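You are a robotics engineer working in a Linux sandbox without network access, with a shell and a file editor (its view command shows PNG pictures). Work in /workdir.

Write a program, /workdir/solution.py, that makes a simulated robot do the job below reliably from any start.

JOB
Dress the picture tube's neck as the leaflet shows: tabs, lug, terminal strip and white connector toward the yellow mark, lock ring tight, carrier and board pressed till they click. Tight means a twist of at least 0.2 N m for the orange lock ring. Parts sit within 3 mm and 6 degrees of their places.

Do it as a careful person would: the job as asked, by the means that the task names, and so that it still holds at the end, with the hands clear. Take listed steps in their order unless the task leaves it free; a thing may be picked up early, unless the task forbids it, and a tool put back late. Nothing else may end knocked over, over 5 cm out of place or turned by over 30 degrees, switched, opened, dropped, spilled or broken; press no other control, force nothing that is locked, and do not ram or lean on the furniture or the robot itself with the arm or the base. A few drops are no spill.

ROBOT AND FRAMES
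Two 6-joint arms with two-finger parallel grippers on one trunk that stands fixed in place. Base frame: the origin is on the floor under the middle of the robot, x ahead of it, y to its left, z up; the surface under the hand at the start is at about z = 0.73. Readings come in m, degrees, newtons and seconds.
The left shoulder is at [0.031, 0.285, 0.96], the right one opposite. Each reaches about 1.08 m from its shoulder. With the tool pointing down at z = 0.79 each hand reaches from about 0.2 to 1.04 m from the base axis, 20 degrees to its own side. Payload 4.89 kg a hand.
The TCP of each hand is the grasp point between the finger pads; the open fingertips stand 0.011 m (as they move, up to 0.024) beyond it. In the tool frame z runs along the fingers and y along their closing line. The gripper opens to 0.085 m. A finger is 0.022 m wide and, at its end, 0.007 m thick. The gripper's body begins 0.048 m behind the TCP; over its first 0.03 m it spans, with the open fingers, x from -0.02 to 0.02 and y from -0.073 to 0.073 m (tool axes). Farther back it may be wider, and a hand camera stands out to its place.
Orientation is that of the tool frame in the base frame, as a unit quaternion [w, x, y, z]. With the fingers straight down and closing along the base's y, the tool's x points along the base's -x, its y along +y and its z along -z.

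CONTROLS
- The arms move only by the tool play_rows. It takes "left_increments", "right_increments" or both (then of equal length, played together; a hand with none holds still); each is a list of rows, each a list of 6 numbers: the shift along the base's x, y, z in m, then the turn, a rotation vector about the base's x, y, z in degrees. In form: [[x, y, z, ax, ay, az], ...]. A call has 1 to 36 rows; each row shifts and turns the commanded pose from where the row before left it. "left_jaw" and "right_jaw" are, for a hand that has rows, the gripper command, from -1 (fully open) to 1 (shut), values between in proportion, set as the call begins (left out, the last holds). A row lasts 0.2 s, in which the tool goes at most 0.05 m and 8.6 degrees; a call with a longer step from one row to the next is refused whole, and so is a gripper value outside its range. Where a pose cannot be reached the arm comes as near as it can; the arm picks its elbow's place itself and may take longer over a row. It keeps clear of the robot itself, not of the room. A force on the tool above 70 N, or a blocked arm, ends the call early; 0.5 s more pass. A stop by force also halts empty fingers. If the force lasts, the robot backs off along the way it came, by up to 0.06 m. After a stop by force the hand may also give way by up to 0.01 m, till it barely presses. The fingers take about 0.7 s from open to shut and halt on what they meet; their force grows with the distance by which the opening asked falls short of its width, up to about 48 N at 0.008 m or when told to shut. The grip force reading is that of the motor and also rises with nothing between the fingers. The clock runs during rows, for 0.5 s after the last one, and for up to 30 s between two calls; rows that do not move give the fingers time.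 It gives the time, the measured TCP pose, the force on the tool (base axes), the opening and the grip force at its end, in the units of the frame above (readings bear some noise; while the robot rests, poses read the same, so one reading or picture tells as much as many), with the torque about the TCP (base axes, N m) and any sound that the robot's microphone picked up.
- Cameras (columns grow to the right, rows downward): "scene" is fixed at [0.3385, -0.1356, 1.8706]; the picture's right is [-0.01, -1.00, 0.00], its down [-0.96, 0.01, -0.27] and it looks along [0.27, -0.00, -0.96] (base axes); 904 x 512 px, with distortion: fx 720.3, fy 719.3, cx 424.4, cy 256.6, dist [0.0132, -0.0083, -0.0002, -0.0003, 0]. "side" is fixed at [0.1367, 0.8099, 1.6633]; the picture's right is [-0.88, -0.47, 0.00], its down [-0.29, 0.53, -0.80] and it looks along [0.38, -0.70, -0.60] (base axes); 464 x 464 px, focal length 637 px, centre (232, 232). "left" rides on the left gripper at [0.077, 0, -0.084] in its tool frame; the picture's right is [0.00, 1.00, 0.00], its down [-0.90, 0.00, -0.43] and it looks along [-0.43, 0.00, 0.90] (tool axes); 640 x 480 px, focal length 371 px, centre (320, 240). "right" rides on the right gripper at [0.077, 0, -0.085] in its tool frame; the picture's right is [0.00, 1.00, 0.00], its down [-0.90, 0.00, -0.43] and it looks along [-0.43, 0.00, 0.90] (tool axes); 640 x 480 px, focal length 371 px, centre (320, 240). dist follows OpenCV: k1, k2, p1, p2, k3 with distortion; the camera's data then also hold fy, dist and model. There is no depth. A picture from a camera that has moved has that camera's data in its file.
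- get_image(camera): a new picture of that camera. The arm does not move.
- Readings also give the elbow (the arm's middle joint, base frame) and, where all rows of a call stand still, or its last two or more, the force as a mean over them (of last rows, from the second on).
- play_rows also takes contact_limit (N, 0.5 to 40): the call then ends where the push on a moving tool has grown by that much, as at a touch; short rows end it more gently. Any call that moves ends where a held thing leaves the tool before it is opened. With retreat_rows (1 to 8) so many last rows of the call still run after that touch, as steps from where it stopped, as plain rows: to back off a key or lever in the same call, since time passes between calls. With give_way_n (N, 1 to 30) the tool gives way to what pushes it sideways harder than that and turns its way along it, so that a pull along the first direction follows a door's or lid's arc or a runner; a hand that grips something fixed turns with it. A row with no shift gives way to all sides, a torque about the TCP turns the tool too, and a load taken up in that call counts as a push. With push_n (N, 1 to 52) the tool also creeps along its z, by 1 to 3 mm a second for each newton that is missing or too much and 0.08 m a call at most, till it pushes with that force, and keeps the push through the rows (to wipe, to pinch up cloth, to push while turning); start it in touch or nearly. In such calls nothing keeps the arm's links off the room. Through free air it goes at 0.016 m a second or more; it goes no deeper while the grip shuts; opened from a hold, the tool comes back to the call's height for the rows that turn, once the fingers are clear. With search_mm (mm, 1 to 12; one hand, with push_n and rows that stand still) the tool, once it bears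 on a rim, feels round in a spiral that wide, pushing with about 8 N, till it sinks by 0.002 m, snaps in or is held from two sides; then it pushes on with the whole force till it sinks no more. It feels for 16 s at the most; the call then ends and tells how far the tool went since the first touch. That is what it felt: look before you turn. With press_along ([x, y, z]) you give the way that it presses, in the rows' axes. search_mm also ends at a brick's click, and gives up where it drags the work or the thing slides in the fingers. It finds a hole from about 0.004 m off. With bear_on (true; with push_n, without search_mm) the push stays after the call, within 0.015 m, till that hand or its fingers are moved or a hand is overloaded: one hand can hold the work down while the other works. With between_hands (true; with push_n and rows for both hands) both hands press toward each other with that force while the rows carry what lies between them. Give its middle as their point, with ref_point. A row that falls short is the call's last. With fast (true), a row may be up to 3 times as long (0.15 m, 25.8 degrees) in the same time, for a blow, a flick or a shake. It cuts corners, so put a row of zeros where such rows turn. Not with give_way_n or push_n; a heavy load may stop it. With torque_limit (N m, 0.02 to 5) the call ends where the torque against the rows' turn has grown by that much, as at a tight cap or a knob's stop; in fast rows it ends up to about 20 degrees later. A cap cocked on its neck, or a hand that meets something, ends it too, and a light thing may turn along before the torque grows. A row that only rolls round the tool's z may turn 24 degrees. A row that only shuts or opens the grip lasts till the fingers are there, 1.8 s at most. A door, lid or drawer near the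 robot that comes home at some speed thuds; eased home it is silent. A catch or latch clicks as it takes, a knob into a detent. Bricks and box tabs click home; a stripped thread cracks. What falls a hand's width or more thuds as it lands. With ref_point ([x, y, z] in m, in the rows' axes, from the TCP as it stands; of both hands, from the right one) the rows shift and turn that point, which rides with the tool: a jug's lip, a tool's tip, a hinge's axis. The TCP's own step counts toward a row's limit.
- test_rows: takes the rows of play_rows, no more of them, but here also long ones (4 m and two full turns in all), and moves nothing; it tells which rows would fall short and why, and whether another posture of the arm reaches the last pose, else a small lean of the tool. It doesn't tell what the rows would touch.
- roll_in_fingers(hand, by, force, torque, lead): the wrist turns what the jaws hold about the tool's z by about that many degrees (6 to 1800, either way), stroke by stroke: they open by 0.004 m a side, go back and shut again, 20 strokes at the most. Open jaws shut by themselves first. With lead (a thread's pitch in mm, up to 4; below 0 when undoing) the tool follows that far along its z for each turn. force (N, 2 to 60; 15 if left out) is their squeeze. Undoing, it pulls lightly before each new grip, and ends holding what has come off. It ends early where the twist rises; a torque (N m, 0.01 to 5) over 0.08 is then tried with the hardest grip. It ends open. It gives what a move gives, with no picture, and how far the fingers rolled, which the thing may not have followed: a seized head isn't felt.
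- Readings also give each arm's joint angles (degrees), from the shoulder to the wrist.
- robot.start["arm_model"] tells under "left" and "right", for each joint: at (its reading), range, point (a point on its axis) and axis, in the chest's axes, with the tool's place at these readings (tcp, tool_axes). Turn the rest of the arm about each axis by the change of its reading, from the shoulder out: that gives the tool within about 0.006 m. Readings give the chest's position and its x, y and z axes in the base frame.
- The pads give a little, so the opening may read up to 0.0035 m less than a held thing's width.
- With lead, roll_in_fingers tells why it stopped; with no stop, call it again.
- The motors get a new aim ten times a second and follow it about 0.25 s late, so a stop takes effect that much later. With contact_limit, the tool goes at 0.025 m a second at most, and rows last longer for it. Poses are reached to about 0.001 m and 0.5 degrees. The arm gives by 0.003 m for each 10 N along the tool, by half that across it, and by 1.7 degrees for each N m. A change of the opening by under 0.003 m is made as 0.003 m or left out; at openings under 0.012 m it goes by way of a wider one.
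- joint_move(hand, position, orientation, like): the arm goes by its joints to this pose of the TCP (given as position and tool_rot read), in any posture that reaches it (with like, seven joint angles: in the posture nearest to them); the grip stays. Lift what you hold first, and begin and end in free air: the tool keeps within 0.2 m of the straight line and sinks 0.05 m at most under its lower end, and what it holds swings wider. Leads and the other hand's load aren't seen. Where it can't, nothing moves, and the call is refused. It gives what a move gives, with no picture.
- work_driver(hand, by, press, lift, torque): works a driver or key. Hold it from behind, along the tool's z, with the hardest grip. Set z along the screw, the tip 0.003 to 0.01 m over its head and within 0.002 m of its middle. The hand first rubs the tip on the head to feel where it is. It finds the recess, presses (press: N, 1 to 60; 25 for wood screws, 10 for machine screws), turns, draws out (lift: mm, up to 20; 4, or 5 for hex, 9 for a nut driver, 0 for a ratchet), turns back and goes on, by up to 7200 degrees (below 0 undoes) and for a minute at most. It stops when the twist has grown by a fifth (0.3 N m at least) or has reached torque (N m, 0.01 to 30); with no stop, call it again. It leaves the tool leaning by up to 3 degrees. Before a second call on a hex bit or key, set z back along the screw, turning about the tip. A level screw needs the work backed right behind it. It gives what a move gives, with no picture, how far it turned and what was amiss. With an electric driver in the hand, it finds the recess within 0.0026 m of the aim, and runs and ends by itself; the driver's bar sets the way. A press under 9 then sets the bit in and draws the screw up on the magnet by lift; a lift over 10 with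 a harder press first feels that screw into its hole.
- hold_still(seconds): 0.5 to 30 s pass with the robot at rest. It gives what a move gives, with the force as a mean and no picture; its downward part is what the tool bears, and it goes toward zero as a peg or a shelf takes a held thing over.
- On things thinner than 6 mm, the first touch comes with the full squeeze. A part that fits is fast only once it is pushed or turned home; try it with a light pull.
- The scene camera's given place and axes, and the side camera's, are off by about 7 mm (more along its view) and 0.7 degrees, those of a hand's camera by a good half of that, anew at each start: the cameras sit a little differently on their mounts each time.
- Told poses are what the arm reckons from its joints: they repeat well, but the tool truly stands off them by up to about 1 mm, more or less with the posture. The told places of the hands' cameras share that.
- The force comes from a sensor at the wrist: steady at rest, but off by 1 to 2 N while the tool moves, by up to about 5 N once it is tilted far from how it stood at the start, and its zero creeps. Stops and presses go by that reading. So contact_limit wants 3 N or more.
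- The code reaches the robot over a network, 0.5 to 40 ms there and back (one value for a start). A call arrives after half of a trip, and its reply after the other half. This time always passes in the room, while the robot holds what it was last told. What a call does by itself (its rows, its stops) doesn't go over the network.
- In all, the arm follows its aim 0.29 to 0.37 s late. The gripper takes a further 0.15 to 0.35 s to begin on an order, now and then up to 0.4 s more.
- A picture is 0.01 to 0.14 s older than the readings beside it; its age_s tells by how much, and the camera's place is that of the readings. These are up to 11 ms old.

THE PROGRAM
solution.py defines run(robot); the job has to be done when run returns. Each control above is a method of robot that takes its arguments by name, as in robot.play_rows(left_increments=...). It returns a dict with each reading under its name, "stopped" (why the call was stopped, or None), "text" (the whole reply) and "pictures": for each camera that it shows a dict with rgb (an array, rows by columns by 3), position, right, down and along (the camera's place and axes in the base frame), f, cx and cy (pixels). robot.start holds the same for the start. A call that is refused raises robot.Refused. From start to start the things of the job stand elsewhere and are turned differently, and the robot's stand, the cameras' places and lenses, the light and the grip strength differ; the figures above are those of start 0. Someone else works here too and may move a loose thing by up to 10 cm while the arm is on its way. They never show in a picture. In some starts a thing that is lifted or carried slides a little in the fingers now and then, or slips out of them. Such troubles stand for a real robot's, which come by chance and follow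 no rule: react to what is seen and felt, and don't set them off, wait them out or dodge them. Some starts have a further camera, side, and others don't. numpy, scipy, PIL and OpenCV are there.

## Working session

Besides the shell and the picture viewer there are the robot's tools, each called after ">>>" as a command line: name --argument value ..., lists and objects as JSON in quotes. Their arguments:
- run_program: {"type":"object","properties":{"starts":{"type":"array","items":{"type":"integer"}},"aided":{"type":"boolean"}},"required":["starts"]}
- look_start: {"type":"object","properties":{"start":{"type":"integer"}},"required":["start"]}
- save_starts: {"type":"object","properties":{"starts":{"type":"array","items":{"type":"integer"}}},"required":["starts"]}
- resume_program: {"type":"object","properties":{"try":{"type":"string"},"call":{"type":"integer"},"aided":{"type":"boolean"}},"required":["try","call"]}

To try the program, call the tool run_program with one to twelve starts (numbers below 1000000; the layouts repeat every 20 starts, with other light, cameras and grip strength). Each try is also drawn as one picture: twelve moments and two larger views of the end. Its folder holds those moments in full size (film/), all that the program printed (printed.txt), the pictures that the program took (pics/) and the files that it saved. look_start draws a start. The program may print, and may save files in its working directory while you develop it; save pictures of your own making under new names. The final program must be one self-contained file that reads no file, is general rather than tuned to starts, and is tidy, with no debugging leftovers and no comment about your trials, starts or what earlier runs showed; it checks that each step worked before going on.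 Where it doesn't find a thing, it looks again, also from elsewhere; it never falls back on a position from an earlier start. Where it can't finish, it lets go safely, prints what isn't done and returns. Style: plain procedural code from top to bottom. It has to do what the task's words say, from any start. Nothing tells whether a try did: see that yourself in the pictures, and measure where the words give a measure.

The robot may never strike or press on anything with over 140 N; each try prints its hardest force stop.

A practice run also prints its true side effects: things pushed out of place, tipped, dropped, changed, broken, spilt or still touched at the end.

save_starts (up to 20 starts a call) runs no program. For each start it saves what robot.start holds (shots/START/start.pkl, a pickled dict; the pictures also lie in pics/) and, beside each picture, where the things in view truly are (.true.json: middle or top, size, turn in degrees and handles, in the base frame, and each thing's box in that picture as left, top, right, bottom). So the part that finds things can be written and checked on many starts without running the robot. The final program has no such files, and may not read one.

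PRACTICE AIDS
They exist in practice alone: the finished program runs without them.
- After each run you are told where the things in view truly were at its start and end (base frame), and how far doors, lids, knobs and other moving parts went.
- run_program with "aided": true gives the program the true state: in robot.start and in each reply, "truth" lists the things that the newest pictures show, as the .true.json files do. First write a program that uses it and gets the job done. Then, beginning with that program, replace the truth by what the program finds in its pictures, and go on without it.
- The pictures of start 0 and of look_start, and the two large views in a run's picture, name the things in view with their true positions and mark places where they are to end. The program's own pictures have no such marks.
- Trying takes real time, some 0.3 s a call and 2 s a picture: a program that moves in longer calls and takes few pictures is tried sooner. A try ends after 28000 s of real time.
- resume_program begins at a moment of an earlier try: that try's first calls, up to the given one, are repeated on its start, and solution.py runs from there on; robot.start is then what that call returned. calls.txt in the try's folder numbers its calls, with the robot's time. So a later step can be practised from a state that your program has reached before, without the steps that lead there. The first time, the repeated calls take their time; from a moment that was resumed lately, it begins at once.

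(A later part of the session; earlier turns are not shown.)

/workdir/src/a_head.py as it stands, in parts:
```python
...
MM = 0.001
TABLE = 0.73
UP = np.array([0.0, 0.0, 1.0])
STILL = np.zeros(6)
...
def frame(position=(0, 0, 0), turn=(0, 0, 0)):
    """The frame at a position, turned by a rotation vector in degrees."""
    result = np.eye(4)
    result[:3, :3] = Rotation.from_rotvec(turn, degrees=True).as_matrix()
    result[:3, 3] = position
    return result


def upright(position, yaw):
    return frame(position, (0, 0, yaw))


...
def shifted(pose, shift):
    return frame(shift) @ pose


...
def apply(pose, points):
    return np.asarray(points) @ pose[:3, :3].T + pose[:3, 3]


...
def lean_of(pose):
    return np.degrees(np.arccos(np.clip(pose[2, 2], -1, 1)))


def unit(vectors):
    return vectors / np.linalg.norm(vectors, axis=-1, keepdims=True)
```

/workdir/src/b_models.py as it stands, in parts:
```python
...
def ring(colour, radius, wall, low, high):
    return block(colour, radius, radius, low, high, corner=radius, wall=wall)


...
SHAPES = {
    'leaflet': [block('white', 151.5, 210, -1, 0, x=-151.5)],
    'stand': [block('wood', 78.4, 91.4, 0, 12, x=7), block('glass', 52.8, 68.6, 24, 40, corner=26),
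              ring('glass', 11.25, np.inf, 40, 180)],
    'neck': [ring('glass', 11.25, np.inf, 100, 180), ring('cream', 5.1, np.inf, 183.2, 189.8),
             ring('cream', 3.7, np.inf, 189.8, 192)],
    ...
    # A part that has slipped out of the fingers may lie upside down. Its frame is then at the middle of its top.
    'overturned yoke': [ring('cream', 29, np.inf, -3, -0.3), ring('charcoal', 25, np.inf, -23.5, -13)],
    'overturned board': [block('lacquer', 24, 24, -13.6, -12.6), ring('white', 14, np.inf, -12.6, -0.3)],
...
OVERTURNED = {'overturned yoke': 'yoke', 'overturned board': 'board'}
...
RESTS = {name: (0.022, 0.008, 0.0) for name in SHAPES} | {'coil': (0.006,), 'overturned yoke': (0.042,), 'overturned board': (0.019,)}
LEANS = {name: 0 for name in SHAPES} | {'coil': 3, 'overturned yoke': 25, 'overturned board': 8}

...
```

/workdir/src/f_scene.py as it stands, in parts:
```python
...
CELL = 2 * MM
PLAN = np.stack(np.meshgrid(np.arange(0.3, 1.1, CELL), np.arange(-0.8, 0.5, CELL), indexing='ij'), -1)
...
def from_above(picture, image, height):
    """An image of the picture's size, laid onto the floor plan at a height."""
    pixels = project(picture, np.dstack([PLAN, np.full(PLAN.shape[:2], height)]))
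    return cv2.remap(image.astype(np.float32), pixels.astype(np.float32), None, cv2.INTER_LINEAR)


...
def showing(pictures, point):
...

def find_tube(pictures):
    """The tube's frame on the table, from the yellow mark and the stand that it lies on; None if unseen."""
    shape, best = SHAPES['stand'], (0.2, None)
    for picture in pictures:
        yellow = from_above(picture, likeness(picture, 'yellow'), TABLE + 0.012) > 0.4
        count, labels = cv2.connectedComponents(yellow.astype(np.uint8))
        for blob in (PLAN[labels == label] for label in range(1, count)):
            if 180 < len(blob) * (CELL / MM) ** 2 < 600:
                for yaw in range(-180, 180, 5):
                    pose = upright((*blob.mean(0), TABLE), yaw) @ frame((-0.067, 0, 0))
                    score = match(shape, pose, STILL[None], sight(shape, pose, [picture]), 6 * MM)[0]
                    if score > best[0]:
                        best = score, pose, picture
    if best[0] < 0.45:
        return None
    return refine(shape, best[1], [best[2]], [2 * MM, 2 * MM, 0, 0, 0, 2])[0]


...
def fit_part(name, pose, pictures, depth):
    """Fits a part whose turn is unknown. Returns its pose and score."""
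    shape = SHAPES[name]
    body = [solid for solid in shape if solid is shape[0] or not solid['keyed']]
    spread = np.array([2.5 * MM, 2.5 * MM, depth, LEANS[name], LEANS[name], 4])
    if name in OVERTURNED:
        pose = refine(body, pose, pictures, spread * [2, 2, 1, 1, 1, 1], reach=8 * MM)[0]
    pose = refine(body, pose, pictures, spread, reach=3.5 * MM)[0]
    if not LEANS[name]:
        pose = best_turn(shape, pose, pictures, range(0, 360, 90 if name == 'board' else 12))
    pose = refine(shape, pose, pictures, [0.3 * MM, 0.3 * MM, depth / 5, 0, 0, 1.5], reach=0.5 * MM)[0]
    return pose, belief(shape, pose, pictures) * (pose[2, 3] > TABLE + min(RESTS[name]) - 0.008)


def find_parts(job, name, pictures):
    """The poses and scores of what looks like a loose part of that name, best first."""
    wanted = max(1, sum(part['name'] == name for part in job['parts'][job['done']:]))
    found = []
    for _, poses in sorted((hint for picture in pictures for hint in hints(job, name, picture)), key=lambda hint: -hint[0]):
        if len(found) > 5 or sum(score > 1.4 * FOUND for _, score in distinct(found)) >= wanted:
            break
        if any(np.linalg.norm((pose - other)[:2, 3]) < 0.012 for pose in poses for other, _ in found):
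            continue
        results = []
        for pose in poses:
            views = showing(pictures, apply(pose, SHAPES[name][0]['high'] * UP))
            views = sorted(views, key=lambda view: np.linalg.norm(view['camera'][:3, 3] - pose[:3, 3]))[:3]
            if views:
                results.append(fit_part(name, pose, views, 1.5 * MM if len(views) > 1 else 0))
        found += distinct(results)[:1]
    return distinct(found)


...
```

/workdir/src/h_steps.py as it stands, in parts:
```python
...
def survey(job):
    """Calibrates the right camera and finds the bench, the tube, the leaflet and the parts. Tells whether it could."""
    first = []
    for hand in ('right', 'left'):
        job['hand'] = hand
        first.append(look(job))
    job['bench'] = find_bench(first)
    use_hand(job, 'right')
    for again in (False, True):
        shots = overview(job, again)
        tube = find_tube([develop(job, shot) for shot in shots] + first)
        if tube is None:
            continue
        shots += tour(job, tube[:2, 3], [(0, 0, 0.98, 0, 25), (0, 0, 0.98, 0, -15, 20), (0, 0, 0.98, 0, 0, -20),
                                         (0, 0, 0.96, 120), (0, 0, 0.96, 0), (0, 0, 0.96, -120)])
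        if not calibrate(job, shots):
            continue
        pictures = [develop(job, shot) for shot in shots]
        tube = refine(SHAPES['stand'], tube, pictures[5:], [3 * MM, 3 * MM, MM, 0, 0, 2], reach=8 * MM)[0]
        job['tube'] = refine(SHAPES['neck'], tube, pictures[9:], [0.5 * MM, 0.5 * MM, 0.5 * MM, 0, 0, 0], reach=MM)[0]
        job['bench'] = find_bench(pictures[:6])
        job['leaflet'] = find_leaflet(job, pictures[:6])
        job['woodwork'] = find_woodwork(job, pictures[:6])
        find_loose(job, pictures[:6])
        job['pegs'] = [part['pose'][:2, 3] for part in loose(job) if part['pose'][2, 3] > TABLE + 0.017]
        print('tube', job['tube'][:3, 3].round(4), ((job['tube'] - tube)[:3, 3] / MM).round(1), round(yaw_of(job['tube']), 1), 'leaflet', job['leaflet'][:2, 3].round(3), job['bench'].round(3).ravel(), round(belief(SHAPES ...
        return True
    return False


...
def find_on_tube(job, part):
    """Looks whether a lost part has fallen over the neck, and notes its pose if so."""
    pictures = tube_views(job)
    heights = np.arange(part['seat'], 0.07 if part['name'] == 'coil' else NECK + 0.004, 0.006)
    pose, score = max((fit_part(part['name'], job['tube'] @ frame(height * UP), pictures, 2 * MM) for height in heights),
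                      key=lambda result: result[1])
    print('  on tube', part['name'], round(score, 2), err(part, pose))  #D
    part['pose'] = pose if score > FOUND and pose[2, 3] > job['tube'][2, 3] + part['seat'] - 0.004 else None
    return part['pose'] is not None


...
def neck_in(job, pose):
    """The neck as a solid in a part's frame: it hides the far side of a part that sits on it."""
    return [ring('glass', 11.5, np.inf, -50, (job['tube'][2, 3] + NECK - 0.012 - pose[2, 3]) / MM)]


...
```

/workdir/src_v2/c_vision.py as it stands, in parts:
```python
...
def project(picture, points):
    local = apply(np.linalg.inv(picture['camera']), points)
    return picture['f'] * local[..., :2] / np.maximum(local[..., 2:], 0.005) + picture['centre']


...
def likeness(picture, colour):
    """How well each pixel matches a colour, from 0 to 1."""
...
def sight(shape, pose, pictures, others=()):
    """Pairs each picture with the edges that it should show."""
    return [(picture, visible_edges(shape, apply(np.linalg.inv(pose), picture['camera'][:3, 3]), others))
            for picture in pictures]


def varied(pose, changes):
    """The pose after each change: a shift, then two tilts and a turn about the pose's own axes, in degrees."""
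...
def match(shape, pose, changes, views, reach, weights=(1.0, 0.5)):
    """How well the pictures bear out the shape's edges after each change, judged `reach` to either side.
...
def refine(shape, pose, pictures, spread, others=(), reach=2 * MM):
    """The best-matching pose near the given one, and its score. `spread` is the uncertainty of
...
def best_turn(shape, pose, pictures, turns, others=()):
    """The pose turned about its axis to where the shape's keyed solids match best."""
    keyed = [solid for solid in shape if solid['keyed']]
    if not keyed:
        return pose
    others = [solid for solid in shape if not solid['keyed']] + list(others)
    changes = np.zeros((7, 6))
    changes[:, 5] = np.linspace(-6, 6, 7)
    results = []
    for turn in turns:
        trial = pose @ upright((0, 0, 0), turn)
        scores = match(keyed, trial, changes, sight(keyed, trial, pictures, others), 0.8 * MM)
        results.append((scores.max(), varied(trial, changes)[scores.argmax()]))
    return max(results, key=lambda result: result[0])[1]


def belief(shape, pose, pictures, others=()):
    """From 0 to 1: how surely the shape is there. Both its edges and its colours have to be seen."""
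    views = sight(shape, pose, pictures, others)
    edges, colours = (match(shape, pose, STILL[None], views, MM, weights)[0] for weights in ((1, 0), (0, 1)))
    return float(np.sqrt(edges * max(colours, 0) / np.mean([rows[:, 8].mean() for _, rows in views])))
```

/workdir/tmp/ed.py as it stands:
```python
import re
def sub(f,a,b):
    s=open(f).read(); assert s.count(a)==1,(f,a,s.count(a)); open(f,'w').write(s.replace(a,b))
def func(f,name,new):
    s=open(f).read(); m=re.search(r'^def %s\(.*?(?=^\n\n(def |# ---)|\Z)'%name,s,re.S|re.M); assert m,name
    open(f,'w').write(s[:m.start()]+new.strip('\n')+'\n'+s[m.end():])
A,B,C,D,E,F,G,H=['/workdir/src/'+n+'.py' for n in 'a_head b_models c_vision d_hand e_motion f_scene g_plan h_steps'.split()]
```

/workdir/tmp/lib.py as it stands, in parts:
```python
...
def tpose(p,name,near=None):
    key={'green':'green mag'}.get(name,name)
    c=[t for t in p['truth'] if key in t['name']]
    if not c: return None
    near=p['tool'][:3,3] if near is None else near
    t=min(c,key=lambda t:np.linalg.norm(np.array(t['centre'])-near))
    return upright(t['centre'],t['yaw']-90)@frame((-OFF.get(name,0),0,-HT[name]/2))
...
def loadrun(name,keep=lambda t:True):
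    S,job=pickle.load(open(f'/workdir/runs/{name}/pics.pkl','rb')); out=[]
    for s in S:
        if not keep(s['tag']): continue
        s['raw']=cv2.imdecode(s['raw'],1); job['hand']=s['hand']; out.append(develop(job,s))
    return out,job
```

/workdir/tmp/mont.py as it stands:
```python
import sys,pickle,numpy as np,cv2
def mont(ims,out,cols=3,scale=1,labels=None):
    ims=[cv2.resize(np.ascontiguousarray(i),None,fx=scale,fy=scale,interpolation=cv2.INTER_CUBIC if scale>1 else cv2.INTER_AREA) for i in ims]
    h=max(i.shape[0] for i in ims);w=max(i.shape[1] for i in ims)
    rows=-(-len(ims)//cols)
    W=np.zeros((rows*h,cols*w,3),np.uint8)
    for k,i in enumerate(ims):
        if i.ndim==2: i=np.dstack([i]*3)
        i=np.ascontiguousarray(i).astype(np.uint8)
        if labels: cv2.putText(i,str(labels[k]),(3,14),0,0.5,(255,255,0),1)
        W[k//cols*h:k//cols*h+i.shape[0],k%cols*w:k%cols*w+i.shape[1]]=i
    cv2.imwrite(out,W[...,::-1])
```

>>> resume_program --try "023_start33" --call 66 --aided true

```text
start 33: the program ran to its end; ended at 369 s after 363 calls; force stops 0; side effects: none; picture: runs/030_start33/film.png
truly, at the start (base frame, m): black degaussing coil middle [0.837, -0.431, 0.742], turned 119.0 degrees; copper deflection yoke middle [0.76, 0.005, 0.752], turned -20.0 degrees; steel clamp band middle [0.596, 0.03, 0.756], turned -130.0 degrees; red magnet ring middle [0.677, -0.322, 0.754], turned -40.0 degrees; white spacer ring middle [0.599, 0.103, 0.754], turned -90.0 degrees; green magnet ring middle [0.675, 0.024, 0.754], turned -65.0 degrees; white spacer ring middle [0.681, -0.393, 0.754], turned -90.0 degrees; blue magnet ring middle [0.594, -0.313, 0.754], turned -125.0 degrees; black ring carrier middle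 [0.681, 0.103, 0.771], turned 90.0 degrees; orange lock ring middle [0.599, -0.393, 0.757], turned 90.0 degrees; green neck board middle [0.748, 0.085, 0.74], turned -149.0 degrees; folded teal t-shirt middle [0.533, 0.383, 0.759], turned -89.0 degrees; folded teal t-shirt middle [0.541, 0.386, 0.739], turned -91.0 degrees
truly, at the end (base frame, m): black degaussing coil middle [0.837, -0.431, 0.742], turned 119.0 degrees; copper deflection yoke middle [0.558, -0.05, 0.752], turned 85.0 degrees; steel clamp band middle [0.596, 0.03, 0.756], turned -130.0 degrees; red magnet ring middle [0.677, -0.322, 0.754], turned -40.0 degrees; white spacer ring middle [0.599, 0.103, 0.754], turned -90.0 degrees; green magnet ring middle [0.675, 0.024, 0.754], turned -65.0 degrees; white spacer ring middle [0.681, -0.393, 0.754], turned -90.0 degrees; blue magnet ring middle [0.594, -0.313, 0.754], turned -125.0 degrees; black ring carrier middle [0.681, 0.103, 0.771], turned 90.0 degrees; orange lock ring middle [0.599, -0.393, 0.757], turned 90.0 degrees; green neck board middle [0.549, -0.121, 0.74], turned 90.0 degrees; folded teal t-shirt middle [0.533, 0.383, 0.759], turned -89.0 degrees; folded teal t-shirt middle [0.541, 0.386, 0.739], turned -91.0 degrees
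  loose [('yoke', None), ('overturned board', 0.48)]
  on tube yoke 0.09 E[-109.3  -91.8  152.2] 18.5 tilt 0/143
  inspect overturned yoke right E[14.  -2.6 40.9] 0.0 tilt 37/143 [0.47, 0.46] [(0.822, -55), (0.822, 0)]
  inspect overturned yoke right E[13.9 -2.7 40.9] 0.0 tilt 37/143 [0.5, 0.46] [(0.823, 46), (0.824, -9)]
  plan cost 1.16 0.068 [-0.004  0.001  0.007]
  take overturned yoke yaw -4 lean 7 off [-0.5  0.3 -0.3] 
  gripped 0.0571 [ 0.6 -0.6  0.7] 12
  handover left [-1.3  0.7 -0.6] 0.0275 [-2.8  4.7  3.1]
  inspect yoke right E[ 1.2 -0.9 -0.1] -0.4 tilt 0/0 [0.57, 0.49] [(0.824, -55), (0.825, 0)]
READY True
  loose [('overturned board', 0.47)]
  inspect overturned board left E[ 1.8  1.  21.7] -0.2 tilt 12/170 [0.6, 0.59] [(0.798, -39), (0.797, 16)]
  plan cost 0.34 0.039 [-0.     0.     0.015]
  take overturned board yaw 35 lean 12 off [-0.3 -0.1 -0.3] 
  gripped 0.0309 [0.2 0.  0.7] 30
  handover right [ 0.9  0.  -0.4] 0.0479 [-3.3 -6.3  0.8]
  inspect board right E[-0.1 -0.5  0.6] -0.1 tilt 0/0 [0.68, 0.67] [(0.8, -55), (0.801, 0)]
READY True
real 264 cpu 46
.
```

>>> resume_program --try "023_start29" --call 83 --aided true

```text
start 29: the program ran to its end; ended at 303 s after 99 calls; force stops 0; side effects: none; picture: runs/031_start29/film.png
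truly, at the start (base frame, m): black degaussing coil middle [0.854, -0.431, 0.742], turned -153.0 degrees; copper deflection yoke middle [0.76, 0.005, 0.752], turned -20.0 degrees; steel clamp band middle [0.596, 0.029, 0.756], turned -130.0 degrees; red magnet ring middle [0.677, -0.322, 0.754], turned -40.0 degrees; white spacer ring middle [0.599, 0.103, 0.754], turned -90.0 degrees; green magnet ring middle [0.675, 0.024, 0.754], turned -65.0 degrees; white spacer ring middle [0.681, -0.393, 0.754], turned -90.0 degrees; blue magnet ring middle [0.594, -0.313, 0.754], turned -125.0 degrees; black ring carrier middle [0.681, 0.103, 0.771], turned 90.0 degrees; orange lock ring middle [0.599, -0.393, 0.757], turned 90.0 degrees; green neck board middle [0.565, -0.045, 0.74], turned -69.0 degrees
truly, at the end (base frame, m): black degaussing coil middle [0.854, -0.431, 0.742], turned -153.0 degrees; copper deflection yoke middle [0.774, -0.021, 0.754], turned -176.0 degrees; steel clamp band middle [0.596, 0.029, 0.756], turned -130.0 degrees; red magnet ring middle [0.677, -0.322, 0.754], turned -40.0 degrees; white spacer ring middle [0.599, 0.103, 0.754], turned -90.0 degrees; green magnet ring middle [0.675, 0.024, 0.754], turned -65.0 degrees; white spacer ring middle [0.681, -0.393, 0.754], turned -90.0 degrees; blue magnet ring middle [0.594, -0.313, 0.754], turned -125.0 degrees; black ring carrier middle [0.681, 0.103, 0.771], turned 90.0 degrees; orange lock ring middle [0.599, -0.393, 0.757], turned 90.0 degrees; green neck board middle [0.549, -0.05, 0.74], turned -89.0 degrees; folded teal t-shirt middle [0.534, 0.383, 0.759], turned -89.0 degrees; folded teal t-shirt middle [0.541, 0.386, 0.739], turned -91.0 degrees
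  loose [('yoke', None)]
  on tube yoke 0.08 E[ -63.7 -142.3  201.8] -53.1 tilt 0/130
  inspect yoke right E[ 2.6 -4.2 17.4] 52.4 tilt 0/130 [0.17, 0.12] [(0.854, -55), (0.853, 0)]
  loose [('coil', None), ('yoke', None)]
  inspect overturned yoke right E[11.1 -9.7 38.6] -0.0 tilt 45/130 [0.19, 0.35] [(0.817, -55), (0.818, 0)]
NOT FOUND
  loose [('yoke', None)]
  inspect board right E[ 0.6 -0.1  0.1] 0.7 tilt 0/0 [0.72, 0.68] [(0.801, 27), (0.801, 137)]
  plan cost 7.91 0.036000000000000004 [ 0.019 -0.     0.039]
  take board yaw 138 lean 0 off [ 0.8  0.3 -0. ] 
  inspect board right E[-0.   0.1  0.8] -0.4 tilt 0/0 [0.72, 0.71] [(0.801, -55), (0.801, 0)]
READY True
real 183 cpu 76
.
```

```bash
cd /workdir; cat > tmp/t_over2.py <<'E'
exec(open('/workdir/tmp/lib.py').read())
I=np.inf
V={'now':SHAPES['overturned yoke'],
 'full':[ring('cream',29,I,-3.3,-.3),ring('copper',26,I,-13,-3.3),ring('charcoal',25,I,-23.5,-13),ring('cream',21,I,-34.2,-31.5)],
 'nocop':[ring('cream',29,I,-3.3,-.3),ring('charcoal',25,I,-23.5,-13),ring('cream',21,I,-34.2,-31.5)],
 'disc':[ring('cream',29,I,-3.3,-.3)]}
ims=[]
for r in sys.argv[1:]:
    PP,job=loadrun(r,lambda t:'overview' in t); job['done']=0
    for P in (PP[:6],PP[6:12]):
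      if not P: continue
      out=[]; n='yoke'; m='overturned yoke'
      c=np.array([t['centre']+[t['tilt']] for p in P for t in p['truth'] if n in t['name']][0])
      for k in V:
        SHAPES[m]=V[k]; f=find_parts(job,m,P); h=-.022
        out.append(k+' '+' '.join('%.2f%s'%(s,'(%.0f,%.0f,%.0f;%.0f)'%(*((apply(q,h*UP)-c[:3])/MM),lean_of(q)-min(c[3],180-c[3])) if np.linalg.norm(q[:2,3]-c[:2])<.04 else 'x') for q,s in f[:2]) or '-')
      print(r[4:],' | '.join(out),flush=True)
      if '031' in r:
        for p in showing(P,c[:3]):
          u=project(p,c[:3]); s=1.6; ims.append(cv2.warpAffine(p['raw'],np.array([[s,0,80-u[0]*s],[0,s,80-u[1]*s]]),(160,160),flags=cv2.INTER_CUBIC))
    if ims: mont(ims,'tmp/m.png',8); ims=[]
E
(python tmp/t_over2.py 031_start29 024_start25 > tmp/o1.txt 2>&1 & python tmp/t_over2.py 025_start30 026_start33 > tmp/o2.txt 2>&1; wait); cat tmp/o[12].txt
```

```text
start29 now 0.07x 0.00(9,-7,-30;-42) | full 0.00(10,-8,-25;-35) | nocop 0.00(10,-7,-25;-36) | disc 0.07(-30,24,26;86) 0.00(11,-1,-21;-37)
start29 now 0.25(1,-0,-2;-5) 0.08x | full 0.26(2,-0,-1;-3) 0.05x | nocop 0.26(1,-0,-0;-3) 0.05x | disc 0.32(2,-0,-2;-4) 0.02x
start25 now 0.45(1,-0,2;1) | full 0.38(1,-1,2;1) 0.00x | nocop 0.43(1,-1,2;1) | disc 0.60(1,-0,1;1)
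start25 now 0.51(0,-0,2;0) | full 0.46(0,-0,2;1) | nocop 0.50(0,-0,2;1) | disc 0.61(1,-0,2;0)
start30 now 0.58(2,-0,-0;3) | full 0.54(2,-1,-0;3) | nocop 0.56(2,-1,-0;3) | disc 0.69(2,-0,-0;4)
start30 now 0.61(2,-0,-1;1) | full 0.54(1,-0,-1;1) | nocop 0.58(1,-0,-1;1) | disc 0.70(2,-0,-1;1)
start33 now 0.28(1,-1,1;-3) 0.07x | full 0.24(2,-2,-0;-3) 0.00x | nocop 0.27(1,-2,1;-2) 0.00x | disc 0.41(1,-1,2;1) 0.00x
start33 now 0.35(1,-1,0;-2) 0.08x | full 0.30(1,-1,1;-2) 0.06x | nocop 0.33(1,-1,1;-2) 0.08x | disc 0.51(1,-1,1;0)
```

View /workdir/tmp/m.png

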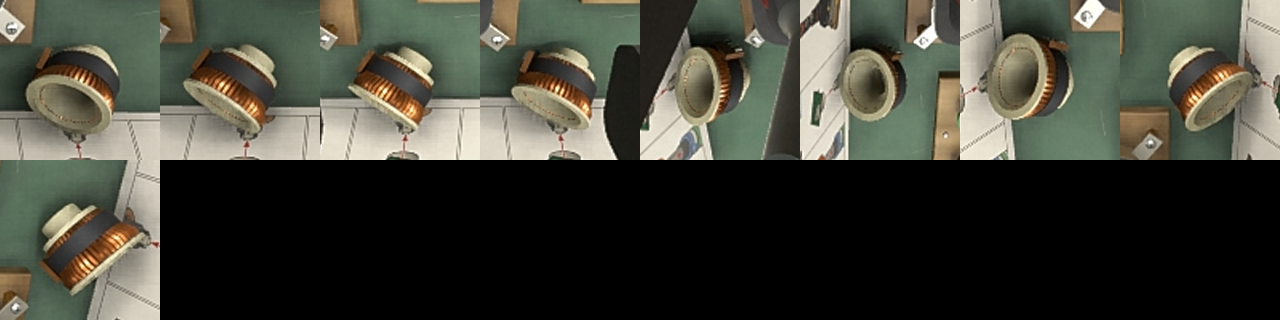

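```bash
cd /workdir; python - <<'E'
exec(open('tmp/ed.py').read())
sub(F,"""    spread = np.array([2.5 * MM, 2.5 * MM, depth, LEANS[name], LEANS[name], 4])
    if name in OVERTURNED:
        pose = refine(body, pose, pictures, spread * [2, 2, 1, 1, 1, 1], reach=8 * MM)[0]
""","""    spread = np.array([2.5 * MM, 2.5 * MM, depth, LEANS[name], LEANS[name], 4])
    if name == 'overturned yoke':       # it may have keeled over to any side
        pose = best(refine(body, pose @ frame(turn=(*lean, 0)), pictures, spread * [2, 2, 0, 1, 1, 0], reach=6 * MM)
                    for lean in product((-36, 0, 36), repeat=2))[0]
""")
sub(B,"'overturned yoke': 25,","'overturned yoke': 8,")
sub(A,"def unit(vectors):",'''def best(fits):
    """Of pairs of a pose and its score, the one that scores highest."""
    return max(fits, key=lambda fit: fit[1])


def unit(vectors):''')
E
grep -n "\bbest\b" src/*.py | grep -v '"""' | cut -c1-110 | head -40
sed -i "s/ring('copper',26,I,-13,-3.3)/ring('winding',26,I,-13,-3.3)/; s/^I=np.inf/I=np.inf; COLOURS['winding']=((12,30),(.45,1),(.1,1))/" tmp/t_over2.py
(python tmp/t_over2.py 031_start29 024_start25 021_start25 > tmp/o1.txt 2>&1 & python tmp/t_over2.py 025_start30 026_start33 018_start11 > tmp/o2.txt 2>&1; wait); cat tmp/o[12].txt
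```

```text
src/a_head.py:74:def best(fits):
src/c_vision.py:143:        best, scatter = np.zeros(6), np.diag(spread)
src/c_vision.py:145:            changes = best + np.r_[np.zeros((1, 6)), random.normal(size=(120, len(scatter)
src/c_vision.py:148:            best, scatter = elite[0], (elite - elite[0]) / 4.2
src/c_vision.py:149:        pose = varied(pose, best[None])[0]
src/e_motion.py:120:    pairs = np.array([(one, other, *features[one][0][best.queryIdx].pt, *features[other][0
src/e_motion.py:122:                      for best, second in cv2.BFMatcher().knnMatch(features[one][1], featu
src/e_motion.py:123:                      if best.distance < 0.7 * second.distance])
src/f_scene.py:37:    shape, best = SHAPES['stand'], (0.2, None)
src/f_scene.py:46:                    if score > best[0]:
src/f_scene.py:47:                        best = score, pose, picture
src/f_scene.py:48:    if best[0] < 0.45:
src/f_scene.py:50:    return refine(shape, best[1], [best[2]], [2 * MM, 2 * MM, 0, 0, 0, 2])[0]
src/f_scene.py:119:        pose = best(refine(body, pose @ frame(turn=(*lean, 0)), pictures, spread * [2, 2, 0
src/g_plan.py:158:    best = None
src/g_plan.py:160:        if best is not None and cost >= best['cost']:
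src/g_plan.py:167:        if room > 0 and (best is None or cost < best['cost']) and reachable(job, [shifted(po
src/g_plan.py:168:            best = dict(cost=cost, grip=grip, width=width, opening=opening, seat=seat)
src/g_plan.py:169:    return best
start29 now 0.22(11,-4,-9;-30) | full 0.15(9,-3,-5;-33) | nocop 0.22(13,-8,-9;-24) | disc 0.30(2,0,-1;-4)
start29 now 0.27(1,-0,-1;-3) 0.10x | full 0.27(1,-0,-1;-4) 0.09x | nocop 0.27(1,-0,-1;-3) 0.06x | disc 0.37(2,-0,-0;0) 0.07x
start25 now 0.45(1,-0,1;1) | full 0.41(1,-1,1;-0) 0.00x | nocop 0.43(1,-1,2;1) | disc 0.60(1,-0,2;1)
start25 now 0.51(0,-0,2;0) | full 0.47(0,-0,2;0) | nocop 0.50(0,-0,2;1) | disc 0.61(1,-0,2;0)
start25 now 0.23(-6,-10,-2;23) 0.00x | full 0.14x 0.00(2,-5,-17;30) | nocop 0.12x 0.00(2,-5,-18;28) | disc 0.20(-4,-11,-4;22) 0.05x
start30 now 0.58(2,-0,-0;3) | full 0.54(2,-0,-0;3) | nocop 0.56(2,-1,-0;3) | disc 0.69(2,-0,0;4)
start30 now 0.61(2,-0,-1;1) | full 0.54(2,-0,-1;1) | nocop 0.58(1,-0,-1;1) | disc 0.70(2,-0,-1;1)
start33 now 0.28(1,-2,1;-2) 0.05x | full 0.30(1,-2,-0;-3) 0.11x | nocop 0.27(1,-1,1;-2) 0.12x | disc 0.41(1,-1,2;1) 0.04x
start33 now 0.35(1,-1,0;-2) 0.08x | full 0.34(1,-1,0;-3) 0.07x | nocop 0.33(1,-1,1;-2) 0.11x | disc 0.51(1,-1,1;0)
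start11 now 0.10x 0.00(-3,5,-19;24) | full 0.00(5,-1,-28;23) 0.00x | nocop 0.24(-0,10,-7;25) 0.00x | disc 0.05x 0.00(-5,4,-17;23)
```

```bash
cd /workdir; python - <<'E'
exec(open('tmp/ed.py').read())
sub(B,", ring('charcoal', 25, np.inf, -23.5, -13)]","]")
sub(C,"best, scatter = np.zeros(6)","centre, scatter = np.zeros(6)")
sub(C,"changes = best + ","changes = centre + ")
sub(C,"best, scatter = elite[0]","centre, scatter = elite[0]")
sub(C,"varied(pose, best[None])","varied(pose, centre[None])")
sub(C,"""        results.append((scores.max(), varied(trial, changes)[scores.argmax()]))
    return max(results, key=lambda result: result[0])[1]""","""        fits.append((varied(trial, changes)[scores.argmax()], scores.max()))
    return best(fits)[0]""")
sub(C,"    results = []\n","    fits = []\n")
s=open(E).read(); open(E,'w').write(re.sub(r'\bbest\b','first',s))
func(F,'find_tube','''
def find_tube(pictures):
    """The tube's frame on the table, from the yellow mark and the stand that it lies on; None if unseen."""
    shape, fits = SHAPES['stand'], [(None, 0.45, None)]
    for picture in pictures:
        yellow = from_above(picture, likeness(picture, 'yellow'), TABLE + 0.012) > 0.4
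        count, labels = cv2.connectedComponents(yellow.astype(np.uint8))
        blobs = [PLAN[labels == label] for label in range(1, count)]
        for blob, yaw in product((blob for blob in blobs if 180 < len(blob) * (CELL / MM) ** 2 < 600), range(-180, 180, 5)):
            pose = upright((*blob.mean(0), TABLE), yaw) @ frame((-0.067, 0, 0))
            fits.append((pose, match(shape, pose, STILL[None], sight(shape, pose, [picture]), 6 * MM)[0], picture))
    pose, _, picture = best(fits)
    return None if pose is None else refine(shape, pose, [picture], [2 * MM, 2 * MM, 0, 0, 0, 2])[0]
''')
sub(A,"Of pairs of a pose and its score, the one that scores highest.","Of fits, each a pose followed by its score, the one that scores highest.")
s=open(G).read(); open(G,'w').write(re.sub(r'\bbest\b(?! grip)','plan',s))
sub(H,"""max((fit_part(part['name'], job['tube'] @ frame(height * UP), pictures, 2 * MM) for height in heights),
                      key=lambda result: result[1])""","""best(fit_part(part['name'], job['tube'] @ frame(height * UP), pictures, 2 * MM) for height in heights)""")
E
cat > tmp/t.py <<'E'
exec(open('/workdir/tmp/lib.py').read())
m='overturned yoke'
for r in ('031_start29','030_start33','028_start25'):
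    P,job=loadrun(r,lambda t:t.split(' ')[0]=='yoke' and 'inspect' in t)
    for i in range(0,len(P),2):
        c=np.array([t['centre']+[t['tilt']] for t in P[i+1]['truth'] if 'yoke' in t['name']][0])
        pose,s=fit_part(m,upright((*c[:2],TABLE+.042),0),P[i:i+2],1.5*MM)
        print(r,c,pose[:3,3].round(3),round(lean_of(pose)),round(s,2),[round(belief(SHAPES[m],pose,[p]),2) for p in P[i:i+2]])
E
python tmp/t.py
cat > tmp/t_drop.py <<'E'
exec(open('/workdir/tmp/lib.py').read())
def Bz(shape,pose,pictures,job):
    starts=[shifted(pose,-d*MM*UP) for d in range(-2,13,2)]
    fits=[refine(shape,best_turn(shape,s,pictures,range(-12,13,12),neck_in(job,s)),pictures,[.3*MM,.3*MM,.5*MM,0,0,1],neck_in(job,s),.5*MM) for s in starts]
    return best(fits)[0]
rng=np.random.default_rng(1)
for n in sys.argv[1:]:
  R={}
  for r in sorted(glob.glob('/workdir/runs/021_*')):
    P,job=loadrun(r.split('/')[-1],lambda t:'measure_turn' in t and t.split()[0]==n)
    for p in P:
        T=tpose(p,n)
        if T is None: continue
        g=shifted(T,rng.normal(size=3)*MM*[.4,.4,0]+rng.uniform(0,10)*MM*UP)@upright((0,0,0),rng.uniform(-10,10))
        s=Bz(SHAPES[n],g,[p],job)
        k='end' if 'dress/measure' in p['tag'] else 'high' if T[2,3]>.92 else 'low'
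        R.setdefault(k,[]).append((s-T)[2,3]/MM)
  print(n,*['%s: '%k+' '.join('%.1f'%x for x in R[k]) for k in sorted(R)])
E
(python tmp/t_drop.py yoke band carrier > tmp/o1.txt 2>&1 & python tmp/t_drop.py red green spacer board > tmp/o2.txt 2>&1; wait); cat tmp/o[12].txt
```

```text
031_start29 [ 7.74e-01 -2.10e-02  7.54e-01  1.30e+02] [ 0.788 -0.033  0.768] 50 0.5 [0.5, 0.5]
031_start29 [ 7.74e-01 -2.10e-02  7.54e-01  1.30e+02] [ 0.788 -0.033  0.769] 50 0.42 [0.34, 0.5]
030_start33 [ 7.76e-01 -4.60e-02  7.55e-01  1.43e+02] [ 0.79  -0.049  0.774] 37 0.61 [0.64, 0.59]
030_start33 [ 7.76e-01 -4.60e-02  7.55e-01  1.43e+02] [ 0.79  -0.049  0.774] 37 0.63 [0.64, 0.62]
030_start33 [ 0.558 -0.05   0.752  0.   ] [ 0.562 -0.044  0.769] 19 0.34 [0.25, 0.43]
028_start25 [ 7.39e-01 -2.30e-02  7.55e-01  1.40e+02] [ 0.749 -0.012  0.773] 41 0.7 [0.78, 0.63]
028_start25 [ 0.56  -0.05   0.752  0.   ] [ 0.564 -0.043  0.762] 18 0.0 [0.35, 0.41]
yoke end: 2.8 0.4 0.1 0.2 1.6 -0.5 -0.2 1.1 high: 2.3 0.3 -0.8 -0.6 1.4 -0.7 -0.2 -0.8 0.0 low: 4.9 2.0 -0.3 2.1 4.2 -0.7 1.4 0.2
band end: 5.2 1.6 -1.0 2.7 3.3 2.0 3.1 2.0 high: 2.6 0.2 -0.6 0.8 2.8 2.8 -0.9 0.1 -1.1 -0.7 low: -1.5 -3.1 -3.4 -2.9 1.7 -1.8 -1.7 -1.2
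carrier end: 2.6 2.3 1.8 1.5 2.9 1.5 2.4 2.0
red end: 1.6 0.0 0.3 -0.5 1.5 -0.9 0.3 -0.0 high: 2.6 -0.1 0.6 -0.5 1.6 -0.1 1.9 1.9 0.1 low: 0.9 -0.1 -0.2 0.0 0.1 1.8 2.6 -0.0 0.8 0.4
green end: 2.4 0.4 -0.2 0.4 1.4 -0.6 0.6 0.3 high: 2.1 0.6 0.7 -0.4 2.0 0.7 0.9 1.0 0.1 low: 0.2 0.9 -0.9 0.9 0.4 -0.9 0.7 -0.9
spacer end: 2.1 1.3 -0.4 1.0 -0.0 0.7 0.1 0.9 0.6 2.2 0.5 0.6 0.6 -0.9 0.6 0.5
board end: 0.8 -1.2 -0.1 -1.0 0.2 -1.8 -0.2 -1.3
```

```bash
cd /workdir && ls && wc -l src/*.py && cat mk.sh && cat src/a_head.py src/b_models.py
```

```text
data
dev
mk.sh
pics
runs
shots
solution.py
src
src_v1
src_v2
start0
tmp
   81 src/a_head.py
   89 src/b_models.py
  177 src/c_vision.py
   29 src/d_hand.py
  140 src/e_motion.py
  148 src/f_scene.py
  170 src/g_plan.py
  645 src/h_steps.py
 1479 total
#!/bin/bash
cd /workdir
if [ "$1" = final ]; then cat src/[a-y]_*.py | grep -v '#D$' > solution.py; else cat src/[a-y]_*.py dev/devtools.py $1 > solution.py; fi
python -c "import solution" && wc -l solution.py
"""Dress a picture tube's neck: coil, yoke, clamp band, carrier, ring stack, lock ring and neck board.

Poses are 4 x 4 frames in the base frame. A part's frame lies at the middle of its underside, with
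its x axis toward the tab, lug, strip or connector. The tube's x axis points at the yellow mark.
"""
from itertools import product

import cv2
import numpy as np
from scipy.optimize import least_squares
from scipy.spatial import cKDTree
from scipy.spatial.transform import Rotation

MM = 0.001
TABLE = 0.73
UP = np.array([0.0, 0.0, 1.0])
STILL = np.zeros(6)
WIDE = 0.085            # full opening of the jaws
WRIST = 0.242           # from the TCP back to the middle of the wrist
PALM = 0.046            # how far a thing may reach up between the fingers, past the TCP
FOREARM = 0.172         # room that the right forearm needs between the wrist and the bench's edge at the wall
YAWS = (-130, 140)      # the wrist's safe range
MEETING = (0.47, 0.1, 1.12)     # free air over the bench, where the two hands can meet
FOUND = 0.3             # belief from which a part counts as seen


# ---------------------------------------------------------------- frames

def frame(position=(0, 0, 0), turn=(0, 0, 0)):
    """The frame at a position, turned by a rotation vector in degrees."""
    result = np.eye(4)
    result[:3, :3] = Rotation.from_rotvec(turn, degrees=True).as_matrix()
    result[:3, 3] = position
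    return result


def upright(position, yaw):
    return frame(position, (0, 0, yaw))


def tool(position, yaw=0.0, tilt=0.0, roll=0.0):
    """A tool pose with the fingers down; at yaw 0 the camera is on the robot's side."""
    return upright(position, yaw) @ frame(turn=(0, -tilt, 0)) @ frame(turn=(roll, 0, 0)) @ frame(turn=(0, 180, 0))


def shifted(pose, shift):
    return frame(shift) @ pose


def turned(pose, turn, pivot):
    return frame(pivot, turn) @ frame(-np.asarray(pivot)) @ pose


def apply(pose, points):
    return np.asarray(points) @ pose[:3, :3].T + pose[:3, 3]


def wrap(angle, period=360.0):
    return (angle + period / 2) % period - period / 2


def yaw_of(pose):
    return np.degrees(np.arctan2(pose[1, 0], pose[0, 0]))


def tool_yaw(pose):
    return np.degrees(np.arctan2(-pose[0, 1] - pose[1, 0], pose[1, 1] - pose[0, 0]))


def lean_of(pose):
    return np.degrees(np.arccos(np.clip(pose[2, 2], -1, 1)))


def best(fits):
    """Of fits, each a pose followed by its score, the one that scores highest."""
    return max(fits, key=lambda fit: fit[1])


def unit(vectors):
    return vectors / np.linalg.norm(vectors, axis=-1, keepdims=True)


# ---------------------------------------------------------------- what the things look like

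# Ranges of hue (degrees), saturation and brightness, after white balance.
COLOURS = {
    'red': ((-6, 8), (0.5, 1), (0.12, 1)),
    'orange': ((20, 28), (0.68, 1), (0.15, 1)),
    'copper': ((15, 28), (0.48, 1), (0.3, 1)),
    'wood': ((29, 39), (0.3, 0.55), (0.2, 1)),
    'yellow': ((44, 53), (0.6, 1), (0.3, 1)),
    'cream': ((46, 62), (0.11, 0.28), (0.3, 1)),
    'green': ((126, 147), (0.4, 1), (0.14, 1)),
    'lacquer': ((126, 152), (0.18, 1), (0.14, 1)),
    'mat': ((128, 160), (0.16, 0.32), (0.18, 1)),
    'blue': ((214, 230), (0.45, 1), (0.12, 1)),
    'white': ((-180, 180), (0, 0.07), (0.42, 1)),
    'steel': ((-180, 180), (0, 0.14), (0.33, 1)),
    'black': ((-180, 180), (0, 1), (0, 0.16)),
    'charcoal': ((-180, 180), (0, 1), (0, 0.23)),
    'glass': ((-180, 180), (0, 0.12), (0, 0.3)),
}


def block(colour, half_x, half_y, low, high, x=0.0, y=0.0, corner=0.3, wall=np.inf):
    """An upright prism over a rounded rectangle, hollow if it has a wall. Sizes are given in mm."""
    return dict(colour=colour, half=MM * np.array([half_x, half_y]), middle=MM * np.array([x, y]),
                low=MM * low, high=MM * high, corner=MM * corner, wall=MM * wall,
                keyed=not (half_x == half_y == corner and x == y == 0))


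def ring(colour, radius, wall, low, high):
    return block(colour, radius, radius, low, high, corner=radius, wall=wall)


def magnet(colour):
    return [ring(colour, 20.4, 6.1, 0.7, 4.3), block(colour, 7, 3.8, 1, 4, x=26.8)]


SHAPES = {
    'leaflet': [block('white', 151.5, 210, -1, 0, x=-151.5)],
    'stand': [block('wood', 78.4, 91.4, 0, 12, x=7), block('glass', 52.8, 68.6, 24, 40, corner=26),
              ring('glass', 11.25, np.inf, 40, 180)],
    'neck': [ring('glass', 11.25, np.inf, 100, 180), ring('cream', 5.1, np.inf, 183.2, 189.8),
             ring('cream', 3.7, np.inf, 189.8, 192)],
    'coil': [block('black', 54, 68.4, 4.5, 5.5, corner=32.6, wall=9.8),
             block('yellow', 4.9, 6, 6, 7, x=49.2), block('yellow', 4.9, 6, 6, 7, x=-49.2)],
    'yoke': [ring('cream', 21, 8, 31.5, 34.2), ring('cream', 13.25, 1.8, 27, 44.3), ring('cream', 29, 3, 0.5, 3.3),
             ring('black', 25, 3, 13, 23.5), ring('copper', 22.6, 3, 23.5, 31.5),
             block('copper', 2, 11, 12, 29.3, x=27.2)],
    'band': [ring('steel', 16.4, 2.4, 7, 7.6), block('steel', 4, 2.8, 6.3, 6.9, x=19.4),
             block('steel', 1.1, 8.1, 4.6, 5.4, x=20.3)],
    'carrier': [ring('charcoal', 19.9, 6.9, 0.3, 2), ring('charcoal', 13.2, 1.9, 2, 37.7)],
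    'red': magnet('red'),
    'green': magnet('green'),
    'blue': magnet('blue'),
    'spacer': [ring('white', 19, 4.5, 1, 4.8)],
    'lock': [ring('orange', 21.5, 7.4, 0.6, 9.6)],
    'board': [block('lacquer', 24, 24, 12.8, 13.8), block('white', 3.5, 10, 13.8, 20.8, x=18.7)],
    # A part that has slipped out of the fingers may lie upside down. Its frame is then at the middle of its top.
    'overturned yoke': [ring('cream', 29, np.inf, -3, -0.3)],
    'overturned board': [block('lacquer', 24, 24, -13.6, -12.6), ring('white', 14, np.inf, -12.6, -0.3)],
}
OVERTURNED = {'overturned yoke': 'yoke', 'overturned board': 'board'}
# How high a loose part's frame may lie over the table (on a peg, a peg board or the bench), and how far it may lean.
RESTS = {name: (0.022, 0.008, 0.0) for name in SHAPES} | {'coil': (0.006,), 'overturned yoke': (0.042,), 'overturned board': (0.019,)}
LEANS = {name: 0 for name in SHAPES} | {'coil': 3, 'overturned yoke': 8, 'overturned board': 8}

FUNNEL = [block('glass', half_x, half_y, high - 7, high, corner=22)
          for half_x, half_y, high in ((39.5, 52.5, 49), (37, 49, 56), (34, 45, 63), (31, 40, 69), (27, 31, 76), (22, 22, 82))]
BARE_TUBE = SHAPES['stand'][:2] + FUNNEL + [ring('glass', 11.5, np.inf, 80, 192)]
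BARE_TUBE += [block('steel', 8, 8, 12, 34, x=x, y=y, corner=6) for x in (-58, 58) for y in (-73, 73)]
DRESSING = [ring('black', 34, np.inf, 80, 204)]
PEG = [ring('wood', 16, np.inf, 8, 22), ring('wood', 12, np.inf, 22, 30)]

# The leaflet's order, with the height of each part's seat over the table.
STEPS = [('coil', 0.042), ('yoke', 0.081), ('band', 0.115), ('carrier', 0.126), ('red', 0.1295), ('spacer', 0.1345),
         ('green', 0.1395), ('spacer', 0.1445), ('blue', 0.1495), ('lock', 0.1545), ('board', 0.182)]
# The height of a part's underside where its bore meets the rim that it has to pass.
RIMS = {'yoke': 0.153, 'band': 0.125, 'carrier': 0.18, 'red': 0.163, 'green': 0.163, 'blue': 0.163,
        'spacer': 0.163, 'lock': 0.163, 'board': 0.19}
NECK = 0.192            # height of the neck's tip
PITCH = 0.0015          # of the lock ring's thread
TIGHT = 0.4             # N m, well over the 0.2 that is asked for
# Where the fingers hold a part: its width there, and the fingertips' height over its underside, deep and shallow.
GRIPS = {'yoke': (0.0265, 0.0365), 'band': (0.0325, 0.002), 'carrier': (0.027, 0.006),
         'red': (0.041, -0.0005, 0.0015), 'green': (0.041, -0.0005, 0.0015), 'blue': (0.041, -0.0005, 0.0015),
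         'spacer': (0.039, -0.0005, 0.0015), 'lock': (0.044, 0.002), 'board': (0.048, 0.003, 0.0092),
         'overturned yoke': (0.058, -0.011), 'overturned board': (0.029, -0.009)}
MAGNETS = ('red', 'green', 'blue')
```

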